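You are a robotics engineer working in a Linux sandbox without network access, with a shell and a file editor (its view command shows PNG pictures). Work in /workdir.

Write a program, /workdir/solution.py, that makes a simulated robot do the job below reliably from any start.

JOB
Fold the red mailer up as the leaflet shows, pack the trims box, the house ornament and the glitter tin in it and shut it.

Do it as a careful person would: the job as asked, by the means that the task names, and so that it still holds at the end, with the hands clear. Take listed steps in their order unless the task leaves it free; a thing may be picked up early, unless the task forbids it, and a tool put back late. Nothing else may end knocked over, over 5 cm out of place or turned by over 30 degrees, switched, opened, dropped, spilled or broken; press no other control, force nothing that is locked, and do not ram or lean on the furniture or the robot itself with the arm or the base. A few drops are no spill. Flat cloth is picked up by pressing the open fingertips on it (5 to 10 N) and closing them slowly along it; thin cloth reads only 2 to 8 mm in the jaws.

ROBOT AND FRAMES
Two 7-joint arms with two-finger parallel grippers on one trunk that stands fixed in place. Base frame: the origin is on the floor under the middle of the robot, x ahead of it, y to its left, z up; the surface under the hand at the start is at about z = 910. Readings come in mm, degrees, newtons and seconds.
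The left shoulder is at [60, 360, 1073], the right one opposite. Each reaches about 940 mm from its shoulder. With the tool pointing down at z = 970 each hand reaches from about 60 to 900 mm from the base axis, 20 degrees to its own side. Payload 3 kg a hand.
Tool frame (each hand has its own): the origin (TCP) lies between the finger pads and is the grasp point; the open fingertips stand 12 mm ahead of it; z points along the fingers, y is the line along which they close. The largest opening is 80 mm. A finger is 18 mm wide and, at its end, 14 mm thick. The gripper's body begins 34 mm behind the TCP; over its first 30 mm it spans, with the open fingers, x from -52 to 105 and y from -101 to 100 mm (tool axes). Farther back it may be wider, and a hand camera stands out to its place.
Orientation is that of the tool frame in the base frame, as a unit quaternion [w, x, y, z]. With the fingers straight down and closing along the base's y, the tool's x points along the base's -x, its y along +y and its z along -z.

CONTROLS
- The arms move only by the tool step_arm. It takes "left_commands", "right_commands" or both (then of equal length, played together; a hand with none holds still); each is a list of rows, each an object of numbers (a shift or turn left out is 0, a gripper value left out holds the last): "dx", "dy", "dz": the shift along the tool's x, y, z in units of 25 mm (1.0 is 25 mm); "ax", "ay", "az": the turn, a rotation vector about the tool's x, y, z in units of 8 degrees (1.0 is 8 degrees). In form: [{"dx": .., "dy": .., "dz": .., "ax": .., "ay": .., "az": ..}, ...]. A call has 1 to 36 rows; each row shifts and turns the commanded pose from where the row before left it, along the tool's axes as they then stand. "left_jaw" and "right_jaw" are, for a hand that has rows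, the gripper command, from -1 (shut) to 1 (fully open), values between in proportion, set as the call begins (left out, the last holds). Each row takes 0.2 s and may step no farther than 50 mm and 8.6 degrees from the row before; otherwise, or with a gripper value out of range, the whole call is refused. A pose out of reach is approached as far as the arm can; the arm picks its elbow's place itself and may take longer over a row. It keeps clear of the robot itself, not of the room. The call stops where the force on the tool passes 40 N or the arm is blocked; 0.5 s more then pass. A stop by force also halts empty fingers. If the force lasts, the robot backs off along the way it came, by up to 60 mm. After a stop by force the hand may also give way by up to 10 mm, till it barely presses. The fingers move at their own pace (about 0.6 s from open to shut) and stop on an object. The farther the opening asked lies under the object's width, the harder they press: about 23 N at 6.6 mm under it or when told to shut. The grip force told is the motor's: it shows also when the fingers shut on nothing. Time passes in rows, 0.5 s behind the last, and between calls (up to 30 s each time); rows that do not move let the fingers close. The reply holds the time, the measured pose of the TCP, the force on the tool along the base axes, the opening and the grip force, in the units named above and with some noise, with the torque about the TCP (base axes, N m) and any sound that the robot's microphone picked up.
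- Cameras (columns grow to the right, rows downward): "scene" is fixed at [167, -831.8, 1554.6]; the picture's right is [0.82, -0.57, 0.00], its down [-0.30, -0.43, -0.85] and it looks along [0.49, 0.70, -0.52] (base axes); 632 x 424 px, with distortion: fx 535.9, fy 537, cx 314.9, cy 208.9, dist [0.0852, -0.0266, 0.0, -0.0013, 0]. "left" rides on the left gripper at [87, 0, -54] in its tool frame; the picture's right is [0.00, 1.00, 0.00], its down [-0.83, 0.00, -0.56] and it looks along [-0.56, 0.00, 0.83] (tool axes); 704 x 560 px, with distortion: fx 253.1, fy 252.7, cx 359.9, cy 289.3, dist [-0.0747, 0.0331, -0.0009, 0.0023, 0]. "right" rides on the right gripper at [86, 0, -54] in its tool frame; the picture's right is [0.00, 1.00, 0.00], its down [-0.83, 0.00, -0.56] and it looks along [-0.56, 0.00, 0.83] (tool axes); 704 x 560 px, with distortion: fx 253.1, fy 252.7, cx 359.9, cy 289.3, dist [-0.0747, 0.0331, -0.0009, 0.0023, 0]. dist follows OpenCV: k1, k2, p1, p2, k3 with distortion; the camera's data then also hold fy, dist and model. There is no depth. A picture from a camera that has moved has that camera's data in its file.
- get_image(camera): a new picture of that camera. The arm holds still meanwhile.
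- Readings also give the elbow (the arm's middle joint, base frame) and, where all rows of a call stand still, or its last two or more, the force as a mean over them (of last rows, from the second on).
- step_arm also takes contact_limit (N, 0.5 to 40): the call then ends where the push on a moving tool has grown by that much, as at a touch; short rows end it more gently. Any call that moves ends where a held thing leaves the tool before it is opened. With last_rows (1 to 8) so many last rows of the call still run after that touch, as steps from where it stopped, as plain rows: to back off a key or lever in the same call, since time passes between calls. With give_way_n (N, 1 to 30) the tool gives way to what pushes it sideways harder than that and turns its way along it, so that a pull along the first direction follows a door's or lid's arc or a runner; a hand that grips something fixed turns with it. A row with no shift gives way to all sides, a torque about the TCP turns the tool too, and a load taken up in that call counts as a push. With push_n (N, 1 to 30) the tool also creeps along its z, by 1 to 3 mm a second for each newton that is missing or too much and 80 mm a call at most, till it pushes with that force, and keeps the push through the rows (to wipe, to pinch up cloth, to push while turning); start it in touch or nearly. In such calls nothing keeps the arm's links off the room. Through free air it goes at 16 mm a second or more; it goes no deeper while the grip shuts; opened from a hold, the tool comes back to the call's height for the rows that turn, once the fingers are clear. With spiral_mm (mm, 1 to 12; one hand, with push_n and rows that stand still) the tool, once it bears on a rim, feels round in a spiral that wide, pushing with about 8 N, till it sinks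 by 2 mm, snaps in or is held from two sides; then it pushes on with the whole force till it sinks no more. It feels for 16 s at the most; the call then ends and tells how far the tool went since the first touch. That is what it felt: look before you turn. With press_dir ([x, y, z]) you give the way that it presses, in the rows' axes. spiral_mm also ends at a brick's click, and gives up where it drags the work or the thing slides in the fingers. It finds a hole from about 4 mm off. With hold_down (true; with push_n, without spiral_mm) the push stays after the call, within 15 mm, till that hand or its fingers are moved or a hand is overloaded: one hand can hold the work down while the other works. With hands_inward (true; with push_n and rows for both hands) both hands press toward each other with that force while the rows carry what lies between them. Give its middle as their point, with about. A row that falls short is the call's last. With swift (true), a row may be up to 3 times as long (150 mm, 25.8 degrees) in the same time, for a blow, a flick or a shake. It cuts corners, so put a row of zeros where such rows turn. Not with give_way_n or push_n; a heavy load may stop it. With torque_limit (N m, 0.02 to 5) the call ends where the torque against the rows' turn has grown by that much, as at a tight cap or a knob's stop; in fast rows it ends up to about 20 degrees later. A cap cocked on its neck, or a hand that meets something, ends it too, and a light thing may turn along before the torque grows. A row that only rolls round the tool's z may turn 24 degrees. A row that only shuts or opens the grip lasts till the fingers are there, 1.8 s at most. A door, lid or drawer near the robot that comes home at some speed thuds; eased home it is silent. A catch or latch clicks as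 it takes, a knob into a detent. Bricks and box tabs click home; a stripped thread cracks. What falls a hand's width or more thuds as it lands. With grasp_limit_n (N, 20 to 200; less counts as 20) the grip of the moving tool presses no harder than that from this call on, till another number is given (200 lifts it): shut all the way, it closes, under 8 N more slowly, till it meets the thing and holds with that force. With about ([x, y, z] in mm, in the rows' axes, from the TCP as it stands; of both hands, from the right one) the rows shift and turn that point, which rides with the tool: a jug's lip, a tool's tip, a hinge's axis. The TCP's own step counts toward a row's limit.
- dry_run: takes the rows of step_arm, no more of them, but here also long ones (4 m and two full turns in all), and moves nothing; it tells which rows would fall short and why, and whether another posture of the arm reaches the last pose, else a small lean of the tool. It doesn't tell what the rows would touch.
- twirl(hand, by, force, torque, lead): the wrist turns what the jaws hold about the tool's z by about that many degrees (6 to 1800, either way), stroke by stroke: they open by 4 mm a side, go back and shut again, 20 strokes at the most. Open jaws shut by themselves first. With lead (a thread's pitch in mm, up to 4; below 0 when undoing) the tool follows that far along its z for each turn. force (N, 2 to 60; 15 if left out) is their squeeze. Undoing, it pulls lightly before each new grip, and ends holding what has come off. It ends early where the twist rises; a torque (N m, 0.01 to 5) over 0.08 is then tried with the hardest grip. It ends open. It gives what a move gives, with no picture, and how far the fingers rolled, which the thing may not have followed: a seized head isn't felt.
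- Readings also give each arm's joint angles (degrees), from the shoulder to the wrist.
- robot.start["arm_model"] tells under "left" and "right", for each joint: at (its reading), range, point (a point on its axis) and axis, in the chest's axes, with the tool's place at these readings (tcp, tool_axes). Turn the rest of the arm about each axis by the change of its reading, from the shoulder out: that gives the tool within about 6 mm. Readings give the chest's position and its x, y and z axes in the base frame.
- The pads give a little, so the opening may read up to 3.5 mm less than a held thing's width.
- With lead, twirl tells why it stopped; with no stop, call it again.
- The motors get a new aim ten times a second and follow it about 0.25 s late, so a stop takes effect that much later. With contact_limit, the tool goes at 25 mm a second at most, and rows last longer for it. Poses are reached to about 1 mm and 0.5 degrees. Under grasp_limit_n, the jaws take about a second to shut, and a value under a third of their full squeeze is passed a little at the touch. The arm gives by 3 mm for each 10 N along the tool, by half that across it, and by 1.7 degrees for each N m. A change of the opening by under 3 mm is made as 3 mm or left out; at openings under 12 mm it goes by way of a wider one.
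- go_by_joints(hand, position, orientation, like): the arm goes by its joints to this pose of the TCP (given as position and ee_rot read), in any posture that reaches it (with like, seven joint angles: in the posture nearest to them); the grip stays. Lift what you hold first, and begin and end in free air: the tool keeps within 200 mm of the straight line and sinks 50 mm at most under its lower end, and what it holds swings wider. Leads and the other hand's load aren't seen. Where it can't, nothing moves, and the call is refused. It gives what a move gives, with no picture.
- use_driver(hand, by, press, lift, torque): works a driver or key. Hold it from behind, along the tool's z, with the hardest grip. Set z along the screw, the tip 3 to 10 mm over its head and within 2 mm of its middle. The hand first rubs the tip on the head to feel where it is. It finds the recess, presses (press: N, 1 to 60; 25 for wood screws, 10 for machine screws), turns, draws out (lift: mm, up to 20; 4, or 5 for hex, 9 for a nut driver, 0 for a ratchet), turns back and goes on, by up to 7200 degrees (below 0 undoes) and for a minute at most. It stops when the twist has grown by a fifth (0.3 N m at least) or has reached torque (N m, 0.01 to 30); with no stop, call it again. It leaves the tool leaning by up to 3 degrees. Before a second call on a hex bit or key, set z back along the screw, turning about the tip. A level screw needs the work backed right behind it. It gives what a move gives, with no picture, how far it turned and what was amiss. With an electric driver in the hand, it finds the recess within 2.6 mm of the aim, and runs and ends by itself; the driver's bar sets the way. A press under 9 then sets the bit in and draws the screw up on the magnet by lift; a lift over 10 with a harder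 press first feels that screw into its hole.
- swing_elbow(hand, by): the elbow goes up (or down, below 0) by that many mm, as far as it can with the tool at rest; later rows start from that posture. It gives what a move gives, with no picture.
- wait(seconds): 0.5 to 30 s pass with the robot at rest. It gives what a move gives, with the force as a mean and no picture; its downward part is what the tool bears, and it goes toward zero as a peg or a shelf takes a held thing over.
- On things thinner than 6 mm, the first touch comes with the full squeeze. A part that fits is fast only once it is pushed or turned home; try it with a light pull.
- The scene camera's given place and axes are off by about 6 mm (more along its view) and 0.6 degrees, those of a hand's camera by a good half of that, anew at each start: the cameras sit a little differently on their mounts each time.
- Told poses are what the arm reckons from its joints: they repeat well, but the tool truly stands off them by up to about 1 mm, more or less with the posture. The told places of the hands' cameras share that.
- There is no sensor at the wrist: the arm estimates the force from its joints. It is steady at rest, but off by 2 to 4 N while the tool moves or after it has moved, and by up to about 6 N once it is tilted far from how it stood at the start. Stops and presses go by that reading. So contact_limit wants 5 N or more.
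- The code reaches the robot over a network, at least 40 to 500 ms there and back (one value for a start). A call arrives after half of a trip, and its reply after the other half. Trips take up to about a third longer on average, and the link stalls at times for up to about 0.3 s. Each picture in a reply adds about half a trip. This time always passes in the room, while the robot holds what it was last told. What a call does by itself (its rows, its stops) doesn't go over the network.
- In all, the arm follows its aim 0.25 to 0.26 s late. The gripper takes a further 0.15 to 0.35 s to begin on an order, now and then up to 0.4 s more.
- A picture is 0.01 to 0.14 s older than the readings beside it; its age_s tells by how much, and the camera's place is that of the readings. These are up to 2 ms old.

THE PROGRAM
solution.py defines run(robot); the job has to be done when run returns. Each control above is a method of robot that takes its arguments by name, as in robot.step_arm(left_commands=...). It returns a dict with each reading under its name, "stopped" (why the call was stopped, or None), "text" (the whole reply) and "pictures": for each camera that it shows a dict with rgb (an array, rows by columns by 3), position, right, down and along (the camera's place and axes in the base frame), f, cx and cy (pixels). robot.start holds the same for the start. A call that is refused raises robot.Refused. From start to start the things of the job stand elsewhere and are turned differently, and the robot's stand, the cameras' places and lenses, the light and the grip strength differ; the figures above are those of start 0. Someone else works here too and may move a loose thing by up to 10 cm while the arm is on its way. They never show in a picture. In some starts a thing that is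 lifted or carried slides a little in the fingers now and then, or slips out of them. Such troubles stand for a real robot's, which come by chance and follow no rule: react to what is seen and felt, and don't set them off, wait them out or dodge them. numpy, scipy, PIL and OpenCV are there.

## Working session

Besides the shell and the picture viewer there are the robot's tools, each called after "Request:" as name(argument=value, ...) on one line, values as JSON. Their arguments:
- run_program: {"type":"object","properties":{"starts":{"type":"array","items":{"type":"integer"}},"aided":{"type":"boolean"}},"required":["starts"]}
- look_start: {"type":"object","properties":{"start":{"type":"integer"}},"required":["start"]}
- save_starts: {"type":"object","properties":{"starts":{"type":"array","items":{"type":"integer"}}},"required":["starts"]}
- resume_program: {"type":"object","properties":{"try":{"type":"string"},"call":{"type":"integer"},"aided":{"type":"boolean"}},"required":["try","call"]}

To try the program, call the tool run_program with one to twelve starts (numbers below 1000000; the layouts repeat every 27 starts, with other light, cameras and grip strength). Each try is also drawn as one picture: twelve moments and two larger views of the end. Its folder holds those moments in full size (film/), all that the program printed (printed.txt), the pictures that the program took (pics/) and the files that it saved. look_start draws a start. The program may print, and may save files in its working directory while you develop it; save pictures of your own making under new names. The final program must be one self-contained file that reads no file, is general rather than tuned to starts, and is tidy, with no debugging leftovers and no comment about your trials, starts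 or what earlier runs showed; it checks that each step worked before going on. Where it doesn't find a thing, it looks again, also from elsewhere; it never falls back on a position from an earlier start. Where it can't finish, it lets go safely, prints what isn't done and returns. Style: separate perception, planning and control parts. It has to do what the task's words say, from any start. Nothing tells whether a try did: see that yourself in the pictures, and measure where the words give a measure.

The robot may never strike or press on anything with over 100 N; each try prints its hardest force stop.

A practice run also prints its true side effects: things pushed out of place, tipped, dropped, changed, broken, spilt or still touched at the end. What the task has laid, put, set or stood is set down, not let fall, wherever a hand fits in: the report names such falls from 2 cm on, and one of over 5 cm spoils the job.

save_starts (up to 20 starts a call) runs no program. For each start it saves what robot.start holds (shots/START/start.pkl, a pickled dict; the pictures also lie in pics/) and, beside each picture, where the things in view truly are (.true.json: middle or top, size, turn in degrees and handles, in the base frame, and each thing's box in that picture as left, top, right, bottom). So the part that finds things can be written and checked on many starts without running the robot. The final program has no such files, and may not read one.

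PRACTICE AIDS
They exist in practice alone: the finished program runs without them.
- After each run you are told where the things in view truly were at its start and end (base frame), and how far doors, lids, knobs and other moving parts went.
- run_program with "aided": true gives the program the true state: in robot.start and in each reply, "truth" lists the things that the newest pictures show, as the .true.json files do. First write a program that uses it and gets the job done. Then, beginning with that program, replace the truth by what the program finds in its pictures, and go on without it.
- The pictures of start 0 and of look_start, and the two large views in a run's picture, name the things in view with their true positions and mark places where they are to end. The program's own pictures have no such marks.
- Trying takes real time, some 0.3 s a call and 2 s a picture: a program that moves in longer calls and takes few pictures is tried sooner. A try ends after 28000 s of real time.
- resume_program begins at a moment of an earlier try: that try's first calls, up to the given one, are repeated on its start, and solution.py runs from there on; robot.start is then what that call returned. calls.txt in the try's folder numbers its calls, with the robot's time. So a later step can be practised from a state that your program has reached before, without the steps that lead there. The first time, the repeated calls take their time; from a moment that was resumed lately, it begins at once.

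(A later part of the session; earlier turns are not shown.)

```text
truly, parts that move: red mailer left front ear turns from 90 (shut) to 0 (open) degrees: -0 at the start, -26.9 to 128.1 on the way, 89.5 at the end; red mailer left wall top turns from 90 (shut) to 0 (open) degrees: 0 at the start, 0 to 99.2 on the way, 88.6 at the end; red mailer left outer wall turns from 90 (shut) to 0 (open) degrees: -0 at the start, -0.7 to 90.3 on the way, 89.6 at the end; red mailer left inner wall turns from 90 (shut) to 0 (open) degrees: 0 at the start, 0 to 109.3 on the way, 90.8 at the end; red mailer right front ear turns from 90 (shut) to 0 (open) degrees: -0 at the start, -26.9 to 122.6 on the way, 89.5 at the end; red mailer left back ear turns from 90 (shut) to 0 (open) degrees: 0 at the start, -21.1 to 134.6 on the way, 89.5 at the end; red mailer front wall turns from 90 (shut) to 0 (open) degrees: 0 at the start, 0 to 146.7 on the way, 89.2 at the end; red mailer right outer wall turns from 90 (shut) to 0 (open) degrees: -0 at the start, -0.1 to 90.4 on the way, 89.6 at the end

start 122: the program ran to its end; ended at 2105 s after 1396 calls; force stops 0; side effects: none; picture: runs/153_start122/film.png
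truly, at the start (base frame, mm): red mailer middle [617.0, 52.0, 911.0], turned -106.0 degrees; trims box middle [737.0, -217.0, 919.0], turned -51.0 degrees; red mailer inside top [621.0, 51.0, 913.0], turned -106.0 degrees; house ornament middle [526.0, -265.0, 919.0], turned 9.0 degrees; glitter tin middle [631.0, -259.0, 919.0], turned 67.0 degrees; snowy tree middle [565.0, -357.0, 957.0], turned -90.0 degrees; red door gable middle [502.0, -450.0, 975.0], turned -135.0 degrees; window wall middle [472.0, -420.0, 949.0], turned -135.0 degrees; blue window gable middle [531.0, -479.0, 975.0], turned -135.0 degrees; window wall middle [442.0, -390.0, 949.0], turned -135.0 degrees; snowy tree middle [618.0, -410.0, 957.0], turned -90.0 degrees; wall holder middle [487.0, -435.0, 919.0], turned -135.0 degrees; red mailer left outer wall middle [654.0, 180.0, 911.0], turned to -0.0 degrees (shut 90.0, open 0.0); red mailer left front ear middle [567.0, 191.0, 911.0], turned to -0.0 degrees (shut 90.0, open 0.0); red mailer right inner wall middle [560.0, -146.0, 911.0], turned to 0.0 degrees (shut 90.0, open 0.0); red mailer left wall top middle [664.0, 216.0, 911.0], turned to 0.0 degrees (shut 90.0, open 0.0)
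truly, at the end (base frame, mm): red mailer middle [581.0, 165.0, 911.0], turned -90.0 degrees; trims box middle [537.0, -32.0, 935.0], turned -90.0 degrees; red mailer inside top [585.0, 165.0, 913.0], turned -90.0 degrees; house ornament middle [526.0, -265.0, 919.0], turned 9.0 degrees; red mailer right wall top middle [581.0, 69.0, 980.0], turned to 87.5 degrees (shut 90.0, open 0.0); red mailer right front ear middle [550.0, 70.0, 944.0], turned to 89.5 degrees (shut 90.0, open 0.0); red mailer right outer wall middle [581.0, 66.0, 946.0], turned to 89.6 degrees (shut 90.0, open 0.0); red mailer right lid wing middle [637.0, 52.0, 1032.0], turned to -1.0 degrees (shut 90.0, open 0.0); red mailer right inner wall middle [581.0, 73.0, 946.0], turned to 91.9 degrees (shut 90.0, open 0.0); red mailer right back ear middle [611.0, 70.0, 944.0], turned to 89.5 degrees (shut 90.0, open 0.0); red mailer front wall middle [526.0, 165.0, 945.0], turned to 89.2 degrees (shut 90.0, open 0.0); red mailer lid middle [636.0, 165.0, 1032.0], turned to -0.0 degrees (shut 90.0, open 0.0); red mailer back wall middle [635.0, 165.0, 946.0], turned to 89.2 degrees (shut 90.0, open 0.0); red mailer tuck flap middle [629.0, 165.0, 1114.0], turned to 15.5 degrees (shut 90.0, open 0.0); red mailer left lid wing middle [637.0, 277.0, 1032.0], turned to -0.5 degrees (shut 90.0, open 0.0); red mailer left wall top middle [581.0, 260.0, 979.0], turned to 90.6 degrees (shut 90.0, open 0.0)
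truly, parts that move: red mailer left outer wall turns from 90 (shut) to 0 (open) degrees: -0 at the start, -0 to 90.4 on the way, 89.6 at the end; red mailer left front ear turns from 90 (shut) to 0 (open) degrees: -0 at the start, -27.9 to 124.9 on the way, 89.5 at the end; red mailer right inner wall turns from 90 (shut) to 0 (open) degrees: 0 at the start, 0 to 122.4 on the way, 91.9 at the end; red mailer left wall top turns from 90 (shut) to 0 (open) degrees: 0 at the start, 0 to 99.1 on the way, 90.6 at the end; red mailer right back ear turns from 90 (shut) to 0 (open) degrees: 0 at the start, -24.2 to 133.4 on the way, 89.5 at the end; red mailer right wall top turns from 90 (shut) to 0 (open) degrees: 0 at the start, -0.5 to 89 on the way, 87.5 at the end; red mailer right outer wall turns from 90 (shut) to 0 (open) degrees: -0 at the start, -1.9 to 90.4 on the way, 89.6 at the end; red mailer left inner wall turns from 90 (shut) to 0 (open) degrees: 0 at the start, 0 to 104.8 on the way, 88.8 at the end
Trying to pack the trims box: the thing left the fingers.
Trying to pack the trims box: there is no room to take the trims box.
Trying to pack the trims box: there is no room to take the trims box.
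Trying to pack the trims box: the trims box could not be taken.
Trying to pack the trims box: the trims box could not be taken.
Trying to pack the trims box: the trims box could not be taken.
Trying to pack the trims box: the trims box could not be taken.

start 123: the program ran to its end; ended at 1633 s after 1079 calls; force stops 1, the hardest at 51 N; side effects: none; picture: runs/153_start123/film.png
truly, at the start (base frame, mm): red mailer middle [728.0, 101.0, 911.0], turned 65.0 degrees; trims box middle [853.0, -226.0, 919.0], turned -95.0 degrees; red mailer inside top [724.0, 103.0, 913.0], turned 65.0 degrees; house ornament middle [662.0, -224.0, 919.0], turned 85.0 degrees; glitter tin middle [771.0, -134.0, 919.0], turned 156.0 degrees; window wall middle [542.0, -340.0, 949.0], turned -135.0 degrees; window wall middle [572.0, -370.0, 949.0], turned -135.0 degrees; red door gable middle [602.0, -400.0, 975.0], turned -135.0 degrees; snowy tree middle [665.0, -307.0, 957.0], turned -90.0 degrees; blue window gable middle [631.0, -429.0, 975.0], turned -135.0 degrees; wall holder middle [587.0, -385.0, 919.0], turned -135.0 degrees; snowy tree middle [718.0, -360.0, 957.0], turned -90.0 degrees; red mailer lid middle [570.0, 175.0, 911.0], turned to -0.0 degrees (shut 90.0, open 0.0); red mailer left inner wall middle [640.0, -86.0, 911.0], turned to 0.0 degrees (shut 90.0, open 0.0); red mailer tuck flap middle [495.0, 210.0, 911.0], turned to -0.0 degrees (shut 90.0, open 0.0); red mailer right lid wing middle [618.0, 276.0, 911.0], turned to 0.0 degrees (shut 90.0, open 0.0)
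truly, at the end (base frame, mm): red mailer right wall top middle [623.0, 7.0, 980.0], turned to 86.0 degrees (shut 90.0, open 0.0); red mailer left wall top middle [624.0, 198.0, 980.0], turned to 89.3 degrees (shut 90.0, open 0.0); red mailer right front ear middle [593.0, 8.0, 944.0], turned to 89.5 degrees (shut 90.0, open 0.0); red mailer left front ear middle [594.0, 198.0, 944.0], turned to 89.5 degrees (shut 90.0, open 0.0); red mailer right lid wing middle [625.0, 16.0, 952.0], turned to 90.7 degrees (shut 90.0, open 0.0); red mailer left lid wing middle [626.0, 188.0, 952.0], turned to 92.9 degrees (shut 90.0, open 0.0); red mailer right outer wall middle [623.0, 4.0, 946.0], turned to 89.6 degrees (shut 90.0, open 0.0); red mailer left outer wall middle [624.0, 201.0, 946.0], turned to 89.6 degrees (shut 90.0, open 0.0); red mailer right inner wall middle [623.0, 11.0, 947.0], turned to 93.4 degrees (shut 90.0, open 0.0); red mailer left inner wall middle [624.0, 194.0, 946.0], turned to 90.1 degrees (shut 90.0, open 0.0); red mailer lid middle [624.0, 103.0, 977.0], turned to 91.4 degrees (shut 90.0, open 0.0); red mailer front wall middle [569.0, 103.0, 945.0], turned to 89.3 degrees (shut 90.0, open 0.0); dishwasher tablet middle [720.0, 410.0, 917.0], turned -66.0 degrees; window wall middle [542.0, -340.0, 949.0], turned -135.0 degrees; snowy tree middle [665.0, -307.0, 957.0], turned -90.0 degrees; dishwasher program dial middle [553.0, 365.0, 797.0], turned to 0.0 degrees (shut 0.0, open 240.0)
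truly, parts that move: red mailer lid turns from 90 (shut) to 0 (open) degrees: -0 at the start, -5.5 to 91.4 on the way, 91.4 at the end; red mailer left inner wall turns from 90 (shut) to 0 (open) degrees: 0 at the start, 0 to 109.8 on the way, 90.1 at the end; red mailer tuck flap turns from 90 (shut) to 0 (open) degrees: -0 at the start, -0.1 to 108.4 on the way, 88.2 at the end; red mailer right lid wing turns from 90 (shut) to 0 (open) degrees: 0 at the start, -1.2 to 170.2 on the way, 90.7 at the end; red mailer left wall top turns from 90 (shut) to 0 (open) degrees: 0 at the start, 0 to 99.1 on the way, 89.3 at the end; red mailer left outer wall turns from 90 (shut) to 0 (open) degrees: -0 at the start, -2.8 to 90.4 on the way, 89.6 at the end; red mailer left back ear turns from 90 (shut) to 0 (open) degrees: 0 at the start, -24.8 to 134.1 on the way, 89.5 at the end; red mailer right back ear turns from 90 (shut) to 0 (open) degrees: 0 at the start, -24.8 to 132.4 on the way, 89.5 at the end
Trying to lay the blank out: stopped in row 5 (left hand): the force on the tool passed its limit at 51 N (the readings are from after the stop).
Trying to pack the house ornament: the mailer has moved.
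Trying to pack the house ornament: the mailer has moved.
Trying to pack the house ornament: the mailer has moved.

start 124: the program ran to its end; ended at 1000 s after 655 calls; force stops 0; side effects: none; picture: runs/153_start124/film.png
truly, at the start (base frame, mm): red mailer middle [607.0, 12.0, 911.0], turned -52.0 degrees; trims box middle [613.0, -273.0, 919.0], turned 170.0 degrees; red mailer inside top [610.0, 15.0, 913.0], turned -52.0 degrees; house ornament middle [515.0, -197.0, 919.0], turned 136.0 degrees; glitter tin middle [748.0, -239.0, 919.0], turned 114.0 degrees; red mailer left back ear middle [603.0, 159.0, 911.0], turned to 0.0 degrees (shut 90.0, open 0.0); red mailer left outer wall middle [526.0, 117.0, 911.0], turned to -0.0 degrees (shut 90.0, open 0.0); red mailer left wall top middle [503.0, 147.0, 911.0], turned to 0.0 degrees (shut 90.0, open 0.0); red mailer left inner wall middle [481.0, 176.0, 911.0], turned to 0.0 degrees (shut 90.0, open 0.0); red mailer left lid wing middle [676.0, 208.0, 911.0], turned to 0.0 degrees (shut 90.0, open 0.0); dishwasher tablet middle [570.0, 310.0, 917.0], turned -66.0 degrees; red mailer back wall middle [677.0, 66.0, 911.0], turned to -0.0 degrees (shut 90.0, open 0.0); red mailer left front ear middle [466.0, 53.0, 911.0], turned to -0.0 degrees (shut 90.0, open 0.0); red mailer lid middle [745.0, 119.0, 911.0], turned to -0.0 degrees (shut 90.0, open 0.0); dishwasher tablet middle [585.0, 370.0, 917.0], turned -78.0 degrees; window wall middle [392.0, -440.0, 949.0], turned -135.0 degrees
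truly, at the end (base frame, mm): red mailer left wall top middle [504.0, 138.0, 979.0], turned to 92.7 degrees (shut 90.0, open 0.0); red mailer right wall top middle [528.0, -51.0, 980.0], turned to 87.5 degrees (shut 90.0, open 0.0); red mailer left front ear middle [474.0, 134.0, 944.0], turned to 89.5 degrees (shut 90.0, open 0.0); red mailer right front ear middle [498.0, -55.0, 944.0], turned to 89.5 degrees (shut 90.0, open 0.0); red mailer left lid wing middle [507.0, 129.0, 952.0], turned to 91.4 degrees (shut 90.0, open 0.0); red mailer left outer wall middle [504.0, 141.0, 946.0], turned to 89.6 degrees (shut 90.0, open 0.0); red mailer right lid wing middle [528.0, -42.0, 952.0], turned to 90.3 degrees (shut 90.0, open 0.0); red mailer right outer wall middle [528.0, -54.0, 946.0], turned to 89.6 degrees (shut 90.0, open 0.0); red mailer left inner wall middle [505.0, 134.0, 946.0], turned to 86.7 degrees (shut 90.0, open 0.0); red mailer right inner wall middle [527.0, -47.0, 946.0], turned to 91.8 degrees (shut 90.0, open 0.0); red mailer lid middle [516.0, 44.0, 977.0], turned to 91.2 degrees (shut 90.0, open 0.0); red mailer front wall middle [462.0, 37.0, 945.0], turned to 89.3 degrees (shut 90.0, open 0.0); red mailer tuck flap middle [465.0, 37.0, 945.0], turned to 88.5 degrees (shut 90.0, open 0.0); red mailer back wall middle [569.0, 50.0, 946.0], turned to 91.1 degrees (shut 90.0, open 0.0); dishwasher tablet middle [573.0, 312.0, 917.0], turned -61.0 degrees; dishwasher tablet middle [585.0, 370.0, 917.0], turned -78.0 degrees
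truly, parts that move: red mailer left back ear turns from 90 (shut) to 0 (open) degrees: 0 at the start, -24.3 to 134.8 on the way, 89.5 at the end; red mailer left outer wall turns from 90 (shut) to 0 (open) degrees: -0 at the start, -0 to 90.4 on the way, 89.6 at the end; red mailer left wall top turns from 90 (shut) to 0 (open) degrees: 0 at the start, 0 to 99.3 on the way, 92.7 at the end; red mailer left inner wall turns from 90 (shut) to 0 (open) degrees: 0 at the start, 0 to 108.6 on the way, 86.7 at the end; red mailer left lid wing turns from 90 (shut) to 0 (open) degrees: 0 at the start, -0.4 to 172 on the way, 91.4 at the end; red mailer back wall turns from 90 (shut) to 0 (open) degrees: -0 at the start, -0.1 to 147.6 on the way, 91.1 at the end; red mailer left front ear turns from 90 (shut) to 0 (open) degrees: -0 at the start, -26.7 to 125.3 on the way, 89.5 at the end; red mailer lid turns from 90 (shut) to 0 (open) degrees: -0 at the start, -7.1 to 91.2 on the way, 91.2 at the end

start 125: the program ran to its end; ended at 1065 s after 697 calls; force stops 0; side effects: none; picture: runs/153_start125/film.png
truly, at the start (base frame, mm): red mailer middle [667.0, 75.0, 911.0], turned -53.0 degrees; trims box middle [633.0, -287.0, 919.0], turned 147.0 degrees; red mailer inside top [670.0, 78.0, 913.0], turned -53.0 degrees; house ornament middle [511.0, -226.0, 919.0], turned 91.0 degrees; glitter tin middle [638.0, -145.0, 919.0], turned -151.0 degrees; snowy tree middle [515.0, -357.0, 957.0], turned -90.0 degrees; window wall middle [392.0, -390.0, 949.0], turned -135.0 degrees; window wall middle [422.0, -420.0, 949.0], turned -135.0 degrees; red door gable middle [452.0, -450.0, 975.0], turned -135.0 degrees; red mailer left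 front ear middle [526.0, 117.0, 911.0], turned to -0.0 degrees (shut 90.0, open 0.0); red mailer left outer wall middle [586.0, 181.0, 911.0], turned to -0.0 degrees (shut 90.0, open 0.0); red mailer left wall top middle [564.0, 210.0, 911.0], turned to 0.0 degrees (shut 90.0, open 0.0); red mailer front wall middle [597.0, 22.0, 911.0], turned to 0.0 degrees (shut 90.0, open 0.0); blue window gable middle [481.0, -480.0, 975.0], turned -135.0 degrees; red mailer left inner wall middle [542.0, 239.0, 911.0], turned to 0.0 degrees (shut 90.0, open 0.0); snowy tree middle [568.0, -410.0, 957.0], turned -90.0 degrees
truly, at the end (base frame, mm): red mailer right wall top middle [515.0, -7.0, 980.0], turned to 86.4 degrees (shut 90.0, open 0.0); red mailer left wall top middle [517.0, 184.0, 980.0], turned to 90.3 degrees (shut 90.0, open 0.0); red mailer right lid wing middle [517.0, 2.0, 953.0], turned to 90.4 degrees (shut 90.0, open 0.0); red mailer left lid wing middle [518.0, 175.0, 953.0], turned to 90.6 degrees (shut 90.0, open 0.0); red mailer right outer wall middle [515.0, -10.0, 946.0], turned to 89.6 degrees (shut 90.0, open 0.0); red mailer left outer wall middle [517.0, 187.0, 946.0], turned to 89.6 degrees (shut 90.0, open 0.0); red mailer right inner wall middle [516.0, -3.0, 946.0], turned to 93.0 degrees (shut 90.0, open 0.0); red mailer left inner wall middle [517.0, 180.0, 946.0], turned to 89.1 degrees (shut 90.0, open 0.0); red mailer lid middle [516.0, 88.0, 978.0], turned to 90.8 degrees (shut 90.0, open 0.0); red mailer front wall middle [462.0, 89.0, 945.0], turned to 89.2 degrees (shut 90.0, open 0.0); red mailer tuck flap middle [465.0, 89.0, 945.0], turned to 88.9 degrees (shut 90.0, open 0.0); dishwasher tablet middle [570.0, 360.0, 917.0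], turned -66.0 degrees; red mailer back wall middle [569.0, 88.0, 946.0], turned to 91.1 degrees (shut 90.0, open 0.0); dishwasher tablet middle [585.0, 420.0, 917.0], turned -78.0 degrees; dishwasher program dial middle [403.0, 315.0, 797.0], turned to 0.0 degrees (shut 0.0, open 240.0); dishwasher tablet middle [570.0, 480.0, 917.0], turned -90.0 degrees
truly, parts that move: red mailer left front ear turns from 90 (shut) to 0 (open) degrees: -0 at the start, -27.9 to 126.3 on the way, 89.5 at the end; red mailer left outer wall turns from 90 (shut) to 0 (open) degrees: -0 at the start, -0.3 to 90.4 on the way, 89.6 at the end; red mailer left wall top turns from 90 (shut) to 0 (open) degrees: 0 at the start, 0 to 99.3 on the way, 90.3 at the end; red mailer front wall turns from 90 (shut) to 0 (open) degrees: 0 at the start, 0 to 147.5 on the way, 89.2 at the end; red mailer left inner wall turns from 90 (shut) to 0 (open) degrees: 0 at the start, 0 to 109.1 on the way, 89.1 at the end; red mailer right front ear turns from 90 (shut) to 0 (open) degrees: -0 at the start, -27.9 to 124.8 on the way, 89.5 at the end; red mailer left back ear turns from 90 (shut) to 0 (open) degrees: 0 at the start, -21.5 to 134.8 on the way, 89.5 at the end; red mailer left lid wing turns from 90 (shut) to 0 (open) degrees: 0 at the start, -0.9 to 172 on the way, 90.6 at the end

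start 126: the program ran to its end; ended at 1063 s after 619 calls; force stops 0; side effects: none; picture: runs/153_start126/film.png
truly, at the start (base frame, mm): red mailer middle [577.0, 135.0, 911.0], turned -74.0 degrees; trims box middle [751.0, -64.0, 919.0], turned -100.0 degrees; red mailer inside top [581.0, 136.0, 913.0], turned -74.0 degrees; house ornament middle [500.0, -110.0, 919.0], turned 30.0 degrees; glitter tin middle [661.0, -161.0, 919.0], turned -16.0 degrees; red mailer left front ear middle [461.0, 226.0, 911.0], turned to -0.0 degrees (shut 90.0, open 0.0); red mailer left outer wall middle [541.0, 262.0, 911.0], turned to -0.0 degrees (shut 90.0, open 0.0); red mailer left wall top middle [530.0, 298.0, 911.0], turned to 0.0 degrees (shut 90.0, open 0.0); red mailer left inner wall middle [520.0, 334.0, 911.0], turned to 0.0 degrees (shut 90.0, open 0.0); snowy tree middle [618.0, -310.0, 957.0], turned -90.0 degrees; snowy tree middle [565.0, -257.0, 957.0], turned -90.0 degrees; red mailer left back ear middle [628.0, 273.0, 911.0], turned to 0.0 degrees (shut 90.0, open 0.0); blue window gable middle [531.0, -379.0, 975.0], turned -135.0 degrees; red mailer front wall middle [492.0, 111.0, 911.0], turned to 0.0 degrees (shut 90.0, open 0.0); red door gable middle [502.0, -350.0, 975.0], turned -135.0 degrees; window wall middle [472.0, -320.0, 949.0], turned -135.0 degrees
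truly, at the end (base frame, mm): red mailer right wall top middle [562.0, 4.0, 980.0], turned to 89.5 degrees (shut 90.0, open 0.0); red mailer left wall top middle [564.0, 194.0, 979.0], turned to 92.8 degrees (shut 90.0, open 0.0); red mailer left front ear middle [533.0, 194.0, 944.0], turned to 89.5 degrees (shut 90.0, open 0.0); red mailer right lid wing middle [564.0, 13.0, 953.0], turned to 92.6 degrees (shut 90.0, open 0.0); red mailer left lid wing middle [565.0, 185.0, 953.0], turned to 92.2 degrees (shut 90.0, open 0.0); red mailer right outer wall middle [562.0, 0.0, 946.0], turned to 89.6 degrees (shut 90.0, open 0.0); red mailer left outer wall middle [564.0, 197.0, 946.0], turned to 89.6 degrees (shut 90.0, open 0.0); red mailer right inner wall middle [562.0, 7.0, 946.0], turned to 89.9 degrees (shut 90.0, open 0.0); red mailer left inner wall middle [564.0, 190.0, 946.0], turned to 86.6 degrees (shut 90.0, open 0.0); red mailer lid middle [563.0, 99.0, 978.0], turned to 90.7 degrees (shut 90.0, open 0.0); red mailer front wall middle [509.0, 99.0, 945.0], turned to 89.2 degrees (shut 90.0, open 0.0); red mailer tuck flap middle [512.0, 99.0, 946.0], turned to 88.9 degrees (shut 90.0, open 0.0); red mailer back wall middle [616.0, 98.0, 946.0], turned to 91.1 degrees (shut 90.0, open 0.0); window wall middle [442.0, -290.0, 949.0], turned -135.0 degrees; snowy tree middle [565.0, -257.0, 957.0], turned -90.0 degrees; window wall middle [472.0, -320.0, 949.0], turned -135.0 degrees
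truly, parts that move: red mailer left front ear turns from 90 (shut) to 0 (open) degrees: -0 at the start, -28 to 123.7 on the way, 89.5 at the end; red mailer left outer wall turns from 90 (shut) to 0 (open) degrees: -0 at the start, -0.2 to 90.3 on the way, 89.6 at the end; red mailer left wall top turns from 90 (shut) to 0 (open) degrees: 0 at the start, 0 to 99 on the way, 92.8 at the end; red mailer left inner wall turns from 90 (shut) to 0 (open) degrees: 0 at the start, 0 to 99.5 on the way, 86.6 at the end; red mailer left back ear turns from 90 (shut) to 0 (open) degrees: 0 at the start, -27.1 to 132.4 on the way, 89.5 at the end; red mailer front wall turns from 90 (shut) to 0 (open) degrees: 0 at the start, 0 to 147.4 on the way, 89.2 at the end; red mailer right outer wall turns from 90 (shut) to 0 (open) degrees: -0 at the start, -0.4 to 90.4 on the way, 89.6 at the end; red mailer right wall top turns from 90 (shut) to 0 (open) degrees: 0 at the start, -0.4 to 98.8 on the way, 89.5 at the end

start 127: the program ran to its end; ended at 992 s after 680 calls; force stops 0; side effects: none; picture: runs/153_start127/film.png
truly, at the start (base frame, mm): red mailer middle [689.0, 215.0, 911.0], turned -141.0 degrees; trims box middle [748.0, -203.0, 919.0], turned -134.0 degrees; red mailer inside top [691.0, 212.0, 913.0], turned -141.0 degrees; house ornament middle [573.0, -214.0, 919.0], turned -128.0 degrees; glitter tin middle [601.0, -102.0, 919.0], turned -153.0 degrees; snowy tree middle [565.0, -307.0, 957.0], turned -90.0 degrees; red door gable middle [502.0, -400.0, 975.0], turned -135.0 degrees; snowy tree middle [618.0, -360.0, 957.0], turned -90.0 degrees; blue window gable middle [531.0, -430.0, 975.0], turned -135.0 degrees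; window wall middle [472.0, -370.0, 949.0], turned -135.0 degrees; window wall middle [442.0, -340.0, 949.0], turned -135.0 degrees; wall holder middle [487.0, -385.0, 919.0], turned -135.0 degrees; red mailer right front ear middle [542.0, 208.0, 911.0], turned to -0.0 degrees (shut 90.0, open 0.0); red mailer right outer wall middle [586.0, 132.0, 911.0], turned to -0.0 degrees (shut 90.0, open 0.0); red mailer right wall top middle [557.0, 109.0, 911.0], turned to 0.0 degrees (shut 90.0, open 0.0); red mailer front wall middle [634.0, 284.0, 911.0], turned to 0.0 degrees (shut 90.0, open 0.0)
truly, at the end (base frame, mm): red mailer right wall top middle [562.0, 5.0, 980.0], turned to 88.4 degrees (shut 90.0, open 0.0); red mailer left wall top middle [557.0, 196.0, 980.0], turned to 90.1 degrees (shut 90.0, open 0.0); red mailer right front ear middle [531.0, 5.0, 944.0], turned to 89.5 degrees (shut 90.0, open 0.0); red mailer left front ear middle [527.0, 195.0, 944.0], turned to 89.5 degrees (shut 90.0, open 0.0); red mailer right lid wing middle [563.0, 14.0, 952.0], turned to 90.1 degrees (shut 90.0, open 0.0); red mailer left lid wing middle [559.0, 187.0, 952.0], turned to 90.7 degrees (shut 90.0, open 0.0); red mailer right outer wall middle [562.0, 2.0, 946.0], turned to 89.6 degrees (shut 90.0, open 0.0); red mailer left outer wall middle [557.0, 199.0, 946.0], turned to 89.6 degrees (shut 90.0, open 0.0); red mailer right inner wall middle [562.0, 9.0, 946.0], turned to 91.0 degrees (shut 90.0, open 0.0); red mailer left inner wall middle [558.0, 192.0, 946.0], turned to 89.3 degrees (shut 90.0, open 0.0); red mailer lid middle [560.0, 100.0, 977.0], turned to 91.1 degrees (shut 90.0, open 0.0); red mailer front wall middle [505.0, 99.0, 945.0], turned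 to 89.3 degrees (shut 90.0, open 0.0); dishwasher tablet middle [620.0, 410.0, 917.0], turned -66.0 degrees; window wall middle [442.0, -340.0, 949.0], turned -135.0 degrees; snowy tree middle [565.0, -307.0, 957.0], turned -90.0 degrees; window wall middle [472.0, -370.0, 949.0], turned -135.0 degrees
truly, parts that move: red mailer right front ear turns from 90 (shut) to 0 (open) degrees: -0 at the start, -27.9 to 123.9 on the way, 89.5 at the end; red mailer right outer wall turns from 90 (shut) to 0 (open) degrees: -0 at the start, -2 to 90.4 on the way, 89.6 at the end; red mailer right wall top turns from 90 (shut) to 0 (open) degrees: 0 at the start, -0.2 to 94.2 on the way, 88.4 at the end; red mailer front wall turns from 90 (shut) to 0 (open) degrees: 0 at the start, 0 to 147.4 on the way, 89.3 at the end; red mailer right back ear turns from 90 (shut) to 0 (open) degrees: 0 at the start, -26.7 to 135.3 on the way, 89.5 at the end; red mailer right lid wing turns from 90 (shut) to 0 (open) degrees: 0 at the start, -0.9 to 170.8 on the way, 90.1 at the end; red mailer left front ear turns from 90 (shut) to 0 (open) degrees: -0 at the start, -27.9 to 126.1 on the way, 89.5 at the end; red mailer right inner wall turns from 90 (shut) to 0 (open) degrees: 0 at the start, 0 to 113.2 on the way, 91 at the end

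start 128: the program ran to its end; ended at 1000 s after 636 calls; force stops 0; side effects: none; picture: runs/153_start128/film.png
truly, at the start (base frame, mm): red mailer middle [583.0, 140.0, 911.0], turned -72.0 degrees; trims box middle [739.0, -168.0, 919.0], turned -164.0 degrees; red mailer inside top [587.0, 142.0, 913.0], turned -72.0 degrees; house ornament middle [503.0, -93.0, 919.0], turned 23.0 degrees; glitter tin middle [610.0, -235.0, 919.0], turned 158.0 degrees; snowy tree middle [565.0, -307.0, 957.0], turned -90.0 degrees; red mailer back wall middle [666.0, 168.0, 911.0], turned to -0.0 degrees (shut 90.0, open 0.0); red mailer left back ear middle [628.0, 280.0, 911.0], turned to 0.0 degrees (shut 90.0, open 0.0); red door gable middle [502.0, -400.0, 975.0], turned -135.0 degrees; red mailer left outer wall middle [541.0, 266.0, 911.0], turned to -0.0 degrees (shut 90.0, open 0.0); window wall middle [472.0, -370.0, 949.0], turned -135.0 degrees; snowy tree middle [618.0, -360.0, 957.0], turned -90.0 degrees; window wall middle [442.0, -340.0, 949.0], turned -135.0 degrees; blue window gable middle [531.0, -429.0, 975.0], turned -135.0 degrees; red mailer left wall top middle [530.0, 302.0, 911.0], turned to 0.0 degrees (shut 90.0, open 0.0); red mailer front wall middle [499.0, 113.0, 911.0], turned to 0.0 degrees (shut 90.0, open 0.0)
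truly, at the end (base frame, mm): red mailer left wall top middle [559.0, 195.0, 980.0], turned to 89.8 degrees (shut 90.0, open 0.0); red mailer right wall top middle [560.0, 4.0, 980.0], turned to 88.6 degrees (shut 90.0, open 0.0); red mailer left front ear middle [528.0, 195.0, 944.0], turned to 89.5 degrees (shut 90.0, open 0.0); red mailer left lid wing middle [560.0, 186.0, 953.0], turned to 90.7 degrees (shut 90.0, open 0.0); red mailer right lid wing middle [561.0, 13.0, 953.0], turned to 90.5 degrees (shut 90.0, open 0.0); red mailer left outer wall middle [559.0, 198.0, 946.0], turned to 89.6 degrees (shut 90.0, open 0.0); red mailer right outer wall middle [560.0, 1.0, 946.0], turned to 89.6 degrees (shut 90.0, open 0.0); red mailer left inner wall middle [559.0, 191.0, 946.0], turned to 89.6 degrees (shut 90.0, open 0.0); red mailer right inner wall middle [560.0, 8.0, 946.0], turned to 90.8 degrees (shut 90.0, open 0.0); red mailer lid middle [560.0, 100.0, 978.0], turned to 90.0 degrees (shut 90.0, open 0.0); red mailer tuck flap middle [508.0, 99.0, 947.0], turned to 89.7 degrees (shut 90.0, open 0.0); red mailer front wall middle [505.0, 99.0, 945.0], turned to 89.2 degrees (shut 90.0, open 0.0); dishwasher tablet middle [620.0, 410.0, 917.0], turned -66.0 degrees; window wall middle [442.0, -340.0, 949.0], turned -135.0 degrees; snowy tree middle [565.0, -307.0, 957.0], turned -90.0 degrees; dishwasher tablet middle [635.0, 470.0, 917.0], turned -78.0 degrees
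truly, parts that move: red mailer back wall turns from 90 (shut) to 0 (open) degrees: -0 at the start, -0 to 148.2 on the way, 91.1 at the end; red mailer left back ear turns from 90 (shut) to 0 (open) degrees: 0 at the start, -26.4 to 134.6 on the way, 89.5 at the end; red mailer left outer wall turns from 90 (shut) to 0 (open) degrees: -0 at the start, -0.1 to 90.3 on the way, 89.6 at the end; red mailer left wall top turns from 90 (shut) to 0 (open) degrees: 0 at the start, 0 to 99.4 on the way, 89.8 at the end; red mailer front wall turns from 90 (shut) to 0 (open) degrees: 0 at the start, 0 to 147.4 on the way, 89.2 at the end; red mailer right outer wall turns from 90 (shut) to 0 (open) degrees: -0 at the start, -2.7 to 90.4 on the way, 89.6 at the end; red mailer right wall top turns from 90 (shut) to 0 (open) degrees: 0 at the start, -0.5 to 98.4 on the way, 88.6 at the end; red mailer right inner wall turns from 90 (shut) to 0 (open) degrees: 0 at the start, 0 to 110.3 on the way, 90.8 at the end

start 129: the program ran to its end; ended at 1067 s after 636 calls; force stops 0; side effects: none; picture: runs/153_start129/film.png
truly, at the start (base frame, mm): red mailer middle [642.0, 96.0, 911.0], turned -112.0 degrees; trims box middle [776.0, -182.0, 919.0], turned -64.0 degrees; red mailer inside top [646.0, 95.0, 913.0], turned -112.0 degrees; house ornament middle [574.0, -223.0, 919.0], turned -178.0 degrees; glitter tin middle [656.0, -157.0, 919.0], turned 144.0 degrees; window wall middle [492.0, -340.0, 949.0], turned -135.0 degrees; window wall middle [522.0, -370.0, 949.0], turned -135.0 degrees; red door gable middle [552.0, -400.0, 975.0], turned -135.0 degrees; blue window gable middle [581.0, -429.0, 975.0], turned -135.0 degrees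; snowy tree middle [615.0, -307.0, 957.0], turned -90.0 degrees; wall holder middle [537.0, -385.0, 919.0], turned -135.0 degrees; snowy tree middle [668.0, -360.0, 957.0], turned -90.0 degrees; red mailer right inner wall middle [566.0, -96.0, 911.0], turned to 0.0 degrees (shut 90.0, open 0.0); red mailer front wall middle [561.0, 129.0, 911.0], turned to 0.0 degrees (shut 90.0, open 0.0); red mailer right wall top middle [580.0, -62.0, 911.0], turned to 0.0 degrees (shut 90.0, open 0.0); red mailer right front ear middle [518.0, 18.0, 911.0], turned to -0.0 degrees (shut 90.0, open 0.0)
truly, at the end (base frame, mm): red mailer left wall top middle [573.0, 193.0, 980.0], turned to 89.1 degrees (shut 90.0, open 0.0); red mailer right wall top middle [577.0, 3.0, 980.0], turned to 88.6 degrees (shut 90.0, open 0.0); red mailer left front ear middle [542.0, 193.0, 944.0], turned to 89.5 degrees (shut 90.0, open 0.0); red mailer right front ear middle [546.0, 2.0, 944.0], turned to 89.5 degrees (shut 90.0, open 0.0); red mailer left lid wing middle [574.0, 184.0, 953.0], turned to 91.9 degrees (shut 90.0, open 0.0); red mailer right lid wing middle [578.0, 12.0, 953.0], turned to 91.1 degrees (shut 90.0, open 0.0); red mailer left outer wall middle [573.0, 197.0, 946.0], turned to 89.6 degrees (shut 90.0, open 0.0); red mailer right outer wall middle [577.0, 0.0, 946.0], turned to 89.6 degrees (shut 90.0, open 0.0); red mailer left inner wall middle [573.0, 190.0, 946.0], turned to 90.3 degrees (shut 90.0, open 0.0); red mailer right inner wall middle [577.0, 7.0, 946.0], turned to 90.8 degrees (shut 90.0, open 0.0); red mailer lid middle [575.0, 98.0, 978.0], turned to 90.5 degrees (shut 90.0, open 0.0); red mailer front wall middle [520.0, 97.0, 945.0], turned to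 89.2 degrees (shut 90.0, open 0.0); red mailer tuck flap middle [523.0, 97.0, 946.0], turned to 89.2 degrees (shut 90.0, open 0.0); red mailer back wall middle [628.0, 99.0, 946.0], turned to 91.1 degrees (shut 90.0, open 0.0); window wall middle [492.0, -340.0, 949.0], turned -135.0 degrees; dishwasher tablet middle [670.0, 410.0, 917.0], turned -66.0 degrees
truly, parts that move: red mailer right inner wall turns from 90 (shut) to 0 (open) degrees: 0 at the start, 0 to 109.2 on the way, 90.8 at the end; red mailer front wall turns from 90 (shut) to 0 (open) degrees: 0 at the start, 0 to 147.4 on the way, 89.2 at the end; red mailer right wall top turns from 90 (shut) to 0 (open) degrees: 0 at the start, -0.4 to 99.1 on the way, 88.6 at the end; red mailer right front ear turns from 90 (shut) to 0 (open) degrees: -0 at the start, -27.9 to 125.4 on the way, 89.5 at the end; red mailer left front ear turns from 90 (shut) to 0 (open) degrees: -0 at the start, -27.9 to 125.6 on the way, 89.5 at the end; red mailer right outer wall turns from 90 (shut) to 0 (open) degrees: -0 at the start, -1.2 to 90.4 on the way, 89.6 at the end; red mailer right back ear turns from 90 (shut) to 0 (open) degrees: 0 at the start, -25.3 to 134.9 on the way, 89.5 at the end; red mailer left outer wall turns from 90 (shut) to 0 (open) degrees: -0 at the start, -0 to 90.4 on the way, 89.6 at the end

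start 130: the program ran to its end; ended at 1357 s after 729 calls; force stops 0; side effects: none; picture: runs/153_start130/film.png
truly, at the start (base frame, mm): red mailer middle [647.0, -16.0, 911.0], turned 2.0 degrees; trims box middle [730.0, -216.0, 919.0], turned 93.0 degrees; red mailer inside top [647.0, -12.0, 913.0], turned 2.0 degrees; house ornament middle [531.0, -289.0, 919.0], turned -9.0 degrees; glitter tin middle [609.0, -327.0, 919.0], turned -101.0 degrees; red mailer left inner wall middle [441.0, -22.0, 911.0], turned to -0.0 degrees (shut 90.0, open 0.0); window wall middle [442.0, -440.0, 949.0], turned -135.0 degrees; red mailer left wall top middle [477.0, -21.0, 911.0], turned to -0.0 degrees (shut 90.0, open 0.0); red door gable middle [502.0, -500.0, 975.0], turned -135.0 degrees; window wall middle [472.0, -470.0, 949.0], turned -135.0 degrees; red mailer left outer wall middle [515.0, -20.0, 911.0], turned to -0.0 degrees (shut 90.0, open 0.0); blue window gable middle [531.0, -529.0, 975.0], turned -135.0 degrees; snowy tree middle [565.0, -407.0, 957.0], turned -90.0 degrees; red mailer left back ear middle [525.0, 67.0, 911.0], turned to 0.0 degrees (shut 90.0, open 0.0); wall holder middle [487.0, -485.0, 919.0], turned -135.0 degrees; red mailer left lid wing middle [529.0, 155.0, 911.0], turned to 0.0 degrees (shut 90.0, open 0.0)
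truly, at the end (base frame, mm): red mailer right wall top middle [559.0, -39.0, 980.0], turned to 88.8 degrees (shut 90.0, open 0.0); red mailer left wall top middle [562.0, 151.0, 979.0], turned to 93.7 degrees (shut 90.0, open 0.0); red mailer left front ear middle [532.0, 152.0, 944.0], turned to 89.5 degrees (shut 90.0, open 0.0); red mailer right lid wing middle [560.0, -30.0, 953.0], turned to 92.5 degrees (shut 90.0, open 0.0); red mailer left lid wing middle [563.0, 141.0, 953.0], turned to 93.2 degrees (shut 90.0, open 0.0); red mailer right outer wall middle [558.0, -43.0, 946.0], turned to 89.6 degrees (shut 90.0, open 0.0); red mailer left outer wall middle [562.0, 154.0, 946.0], turned to 89.6 degrees (shut 90.0, open 0.0); red mailer right inner wall middle [559.0, -35.0, 946.0], turned to 90.6 degrees (shut 90.0, open 0.0); red mailer left inner wall middle [562.0, 147.0, 946.0], turned to 85.7 degrees (shut 90.0, open 0.0); red mailer lid middle [561.0, 56.0, 978.0], turned to 90.5 degrees (shut 90.0, open 0.0); red mailer front wall middle [506.0, 57.0, 945.0], turned to 89.2 degrees (shut 90.0, open 0.0); red mailer tuck flap middle [509.0, 57.0, 946.0], turned to 89.2 degrees (shut 90.0, open 0.0); dishwasher tablet middle [623.0, 311.0, 917.0], turned -61.0 degrees; dishwasher tablet middle [635.0, 370.0, 917.0], turned -78.0 degrees; dishwasher program dial middle [453.0, 265.0, 797.0], turned to 0.0 degrees (shut 0.0, open 240.0); dishwasher tablet middle [620.0, 430.0, 917.0], turned -90.0 degrees
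truly, parts that move: red mailer left inner wall turns from 90 (shut) to 0 (open) degrees: -0 at the start, -0.1 to 109.8 on the way, 85.7 at the end; red mailer left wall top turns from 90 (shut) to 0 (open) degrees: -0 at the start, -0 to 99.2 on the way, 93.7 at the end; red mailer left outer wall turns from 90 (shut) to 0 (open) degrees: -0 at the start, -0.9 to 90.4 on the way, 89.6 at the end; red mailer left back ear turns from 90 (shut) to 0 (open) degrees: 0 at the start, -26.3 to 134.2 on the way, 89.5 at the end; red mailer left lid wing turns from 90 (shut) to 0 (open) degrees: 0 at the start, -0.4 to 171.8 on the way, 93.2 at the end; red mailer front wall turns from 90 (shut) to 0 (open) degrees: 0 at the start, 0 to 147.4 on the way, 89.2 at the end; red mailer lid turns from 90 (shut) to 0 (open) degrees: -0 at the start, -6.9 to 90.5 on the way, 90.5 at the end; red mailer tuck flap turns from 90 (shut) to 0 (open) degrees: -0 at the start, -0 to 112.1 on the way, 89.2 at the end
```

```bash
cd /workdir && grep -n "^==" runs/153_start122/log.txt | cut -c1-110; awk '/== 8 /,0' runs/153_start122/log.txt | grep -v "retire\|travel\|DRY" | sed -E 's/ \| .*//' | cut -c1-170 | head -70
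```

```text
1:== 0 find the mailer and the things call 0 t=0
8:== 1 lay the blank out call 19 t=23
24:== 2 raise the front wall call 45 t=56
51:== 3 raise the back wall call 86 t=122
97:== 4 fold the left ears in call 151 t=234
138:== 5 fold the right ears in call 213 t=305
168:== 6 roll the right wall in call 259 t=361
396:== 7 roll the left wall in call 495 t=671
441:== 8 pack the trims box call 557 t=765
454:== TROUBLE #572 the thing left the fingers
492:== TROUBLE #644 there is no room to take the trims box
527:== TROUBLE #709 there is no room to take the trims box
607:== TROUBLE #834 the trims box could not be taken
736:== TROUBLE #1062 the trims box could not be taken
824:== TROUBLE #1209 the trims box could not be taken
932:== TROUBLE #1396 the trims box could not be taken
933:== FAILED pack the trims box
== 8 pack the trims box call 557 t=765
  .#562 t=773 pick_up>come_over:1922 r p[ 730 -218 1022] F[0 1 0] w69.7 g0 riw=91
 #563 trims box True [ 737 -216  -51] err (array([-0.4,  0.5,  0. , -0.1]), 0) [298.7 178.7   9. ]
  .#565 t=776 pick_up>grip:1960 r p[ 734 -220  959] F[0 0 0] w69.7 g0 riw=91
 #566 trims box True [ 736 -217  -50] err (array([-0.7, -0.1,  0. ,  0.9]), 0) [298.7 178.7   9. ]
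  .#567 t=778 pick_up>grip:1962 r p[ 736 -217  927] F[0 2 1] w69.7 g0 riw=91
  .#568 t=780 pick_up>grip:1963 r p[ 736 -217  927] F[0 2 1] w48.1 g44 riw=91 HELD[-0.6 -0.4  8.4] tilt 0
  .#569 MOVED trims box [ 737 -216  919  -51] -> [ 735 -218  950  -51    0] since 568
  .#569 t=782 pick_up>grip:1964 r p[ 734 -218  958] F[2 0 0] w48.1 g44 riw=91 HELD[-0.3 -0.4  8.1] tilt 0
  .#572 MOVED trims box [ 735 -218  950  -51] -> [537 -32 935 -90  90] since 569
  .#572 t=788 put_in>carry:2027 r p[ 536   -6 1029] F[ 0 -2 -1] w6.0 g0 riw=91 tf=15
  #572 put_in>carry:2027 stopped in row 26 (right hand): the held thing left the tool; the commanded pose is now the measured one
== TROUBLE #572 the thing left the fingers
 #581 pack>look 0.82 [559  82 -90] err [ 0.3 -0.6 -0.3] t=15-0 rt=87+2 ri=91-2
 #588 pack>look 0.84 [559  83 -90] err [ 0.4 -0.4 -0.3] t=15-0 rt=87+2 ri=91-2
 #620 fallen trims box True 0.78 h50 [538 -32   0] true [537 -32 935 -90  90]
 #629 fallen trims box True 0.66 h0 [519 -41  90] true [537 -32 935 -90  90]
 #635 begin>look 0.81 [559  82 -90] err [ 0.4 -0.9 -0.3] t=15-0 rt=87+2 ri=91-2
 #644 fallen trims box True 0.63 h0 [538 -42  84] true [537 -32 935 -90  90]
 #644 trims box True [538 -42  84] err (array([  0.8, -10.2, -16. ,  -5.5]), 90) [114.2 -21.8  25. ]
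== TROUBLE #644 there is no room to take the trims box
 #653 pack>look 0.81 [559  82 -90] err [ 0.5 -0.6 -0.3] t=15-1 rt=87+2 ri=91-2
 #685 fallen trims box True 0.81 h50 [538 -32   0] true [537 -32 935 -90  90]
 #694 fallen trims box True 0.64 h0 [521 -42  90] true [537 -32 935 -90  90]
 #700 begin>look 0.82 [559  82 -90] err [ 0.5 -0.6 -0.3] t=15-0 rt=87+2 ri=91-2
 #709 fallen trims box True 0.64 h0 [537 -43  84] true [537 -32 935 -90  90]
 #709 trims box True [537 -43  84] err (array([  0.3, -10.6, -16. ,  -5.5]), 90) [114.5 -21.9  25. ]
== TROUBLE #709 there is no room to take the trims box
 #718 pack>look 0.82 [560  82 -90] err [ 0.6 -0.7 -0.3] t=15-0 rt=87+2 ri=91-2
 #750 fallen trims box True 0.81 h50 [538 -32   0] true [537 -32 935 -90  90]
 #759 fallen trims box True 0.65 h0 [521 -41  89] true [537 -32 935 -90  90]
 #765 begin>look 0.82 [559  83 -90] err [ 0.4 -0.5 -0.3] t=15-0 rt=87+2 ri=91-2
  .#767 t=1092 hold_front>approach:1707 r p[ 474 -158 1095] F[1 1 0] w35.9 g0 tf=15 riw=91
  .#769 t=1094 hold_front>approach:1709 r p[ 504   53 1025] F[ 1 -1  2] w35.9 g0 riw=91 tf=15
 #770 check hold_front 0.63 [ 2.1  3.1 -1.3] true [-0.4  0.5  0.3]
  .#772 t=1096 begin>hold_front:1760 r p[504  53 956] F[2 2 1] w35.9 g0 riw=91
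  .#773 t=1098 hold_front>shut_on_card:1752 r p[505  53 955] F[2 1 0] w2.6 g44 riw=91
  .#775 MOVED red mailer [560  83 912 -90] -> [581 165 912 -90   0] since 773
  .#775 t=1100 pack>begin:2129 r p[526 134 955] F[2 0 1] w2.6 g44 riw=91
  .#776 t=1102 begin>let_go:1773 r p[526 134 955] F[2 0 0] w29.6 g0 riw=91
  .#777 t=1103 begin>let_go:1774 r p[ 524  134 1016] F[1 1 0] w29.6 g0 riw=91 tf=15
 #783 begin>look 0.89 [581 165 -90] err [-0.1 -0.3 -0.1] t=15-1 rt=87+2 ri=91-2
 #792 fallen trims box True 0.65 h0 [542 -39  70] true [537 -32 935 -90  90]
 #792 trims box True [542 -39  70] err (array([  4.8,  -7.2, -16. , -20. ]), 90) [196.8 -43.4  25. ]
  .#798 t=1145 pick_up>come_over:1922 r p[ 537  -46 1025] F[2 2 2] w69.7 g0 riw=91 tf=15
 #799 fallen trims box True 0.63 h0 [499 -34 -30] true [537 -32 935 -90  90]
 #799 trims box True [499 -34 -30] err (array([-38.3,  -2.4, -16. ,  59.5]), 90) [196.8 -43.4  25. ]
  .#803 t=1156 pick_up>come_over:1922 r p[ 495  -41 1022] F[2 0 0] w69.7 g0 riw=91 tf=15
 #804 fallen trims box True 0.65 h0 [545 -15  90] true [537 -32 935 -90  90]
 #804 trims box True [545 -15  90] err (array([  8.5,  17.5, -16. ,   0.5]), 90) [196.8 -43.4  25. ]
  .#808 t=1168 pick_up>come_over:1922 r p[ 513  -30 1013] F[ 1  1 -1] w69.7 g0 riw=91 tf=15
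 #809 fallen trims box True 0.64 h0 [567 -14 100] true [537 -32 935 -90  90]
 #809 trims box True [567 -14 100] err (array([ 29.8,  17.9, -16. ,   9.5]), 90) [196.8 -43.4  25. ]
  .#813 t=1175 pick_up>come_over:1922 r p[ 536  -34 1013] F[2 1 0] w69.7 g0 riw=91 tf=15
 #814 fallen trims box True 0.69 h0 [545   0 -36] true [537 -32 935 -90  90]
 #814 trims box True [545   0 -36] err (array([  8.2,  31.7, -16. ,  53.5]), 90) [196.8 -43.4  25. ]
  .#818 t=1188 pick_up>come_over:1922 r p[ 533  -17 1018] F[ 2 -1 -1] w69.7 g0 riw=91 tf=15
 #819 fallen trims box True 0.69 h0 [541 -15  90] true [537 -32 935 -90  90]
 #819 trims box True [541 -15  90] err (array([  3.8,  17.5, -16. ,  -0.5]), 90) [196.8 -43.4  25. ]
  .#823 t=1199 pick_up>come_over:1922 r p[ 508  -28 1013] F[2 0 0] w69.7 g0 riw=91 tf=15
 #824 fallen trims box True 0.62 h0 [567 -15 101] true [537 -32 935 -90  90]
 #824 trims box True [567 -15 101] err (array([ 30.1,  17.4, -16. ,  10.5]), 90) [196.8 -43.4  25. ]
  .#828 t=1205 pick_up>come_over:1922 r p[ 538  -34 1013] F[2 1 0] w69.7 g0 riw=91 tf=15
 #829 fallen trims box True 0.69 h0 [543  -1 146] true [537 -32 935 -90  90]
 #829 trims box True [543  -1 146] err (array([  5.8,  31.2, -16. ,  55.5]), 90) [196.8 -43.4  25. ]
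  .#833 t=1216 pick_up>come_over:1922 r p[ 531  -19 1019] F[4 0 0] w69.7 g0 riw=91 tf=15
 #834 fallen trims box True 0.69 h0 [545 -14  90] true [537 -32 935 -90  90]
 #834 trims box True [545 -14  90] err (array([  7.5,  17.8, -16. ,   0.5]), 90) [196.8 -43.4  25. ]
== TROUBLE #834 the trims box could not be taken
 #844 pack>look 0.90 [581 164 -90] err [-0.3 -0.6 -0.2] t=15-1 rt=87+2 ri=91-2
```

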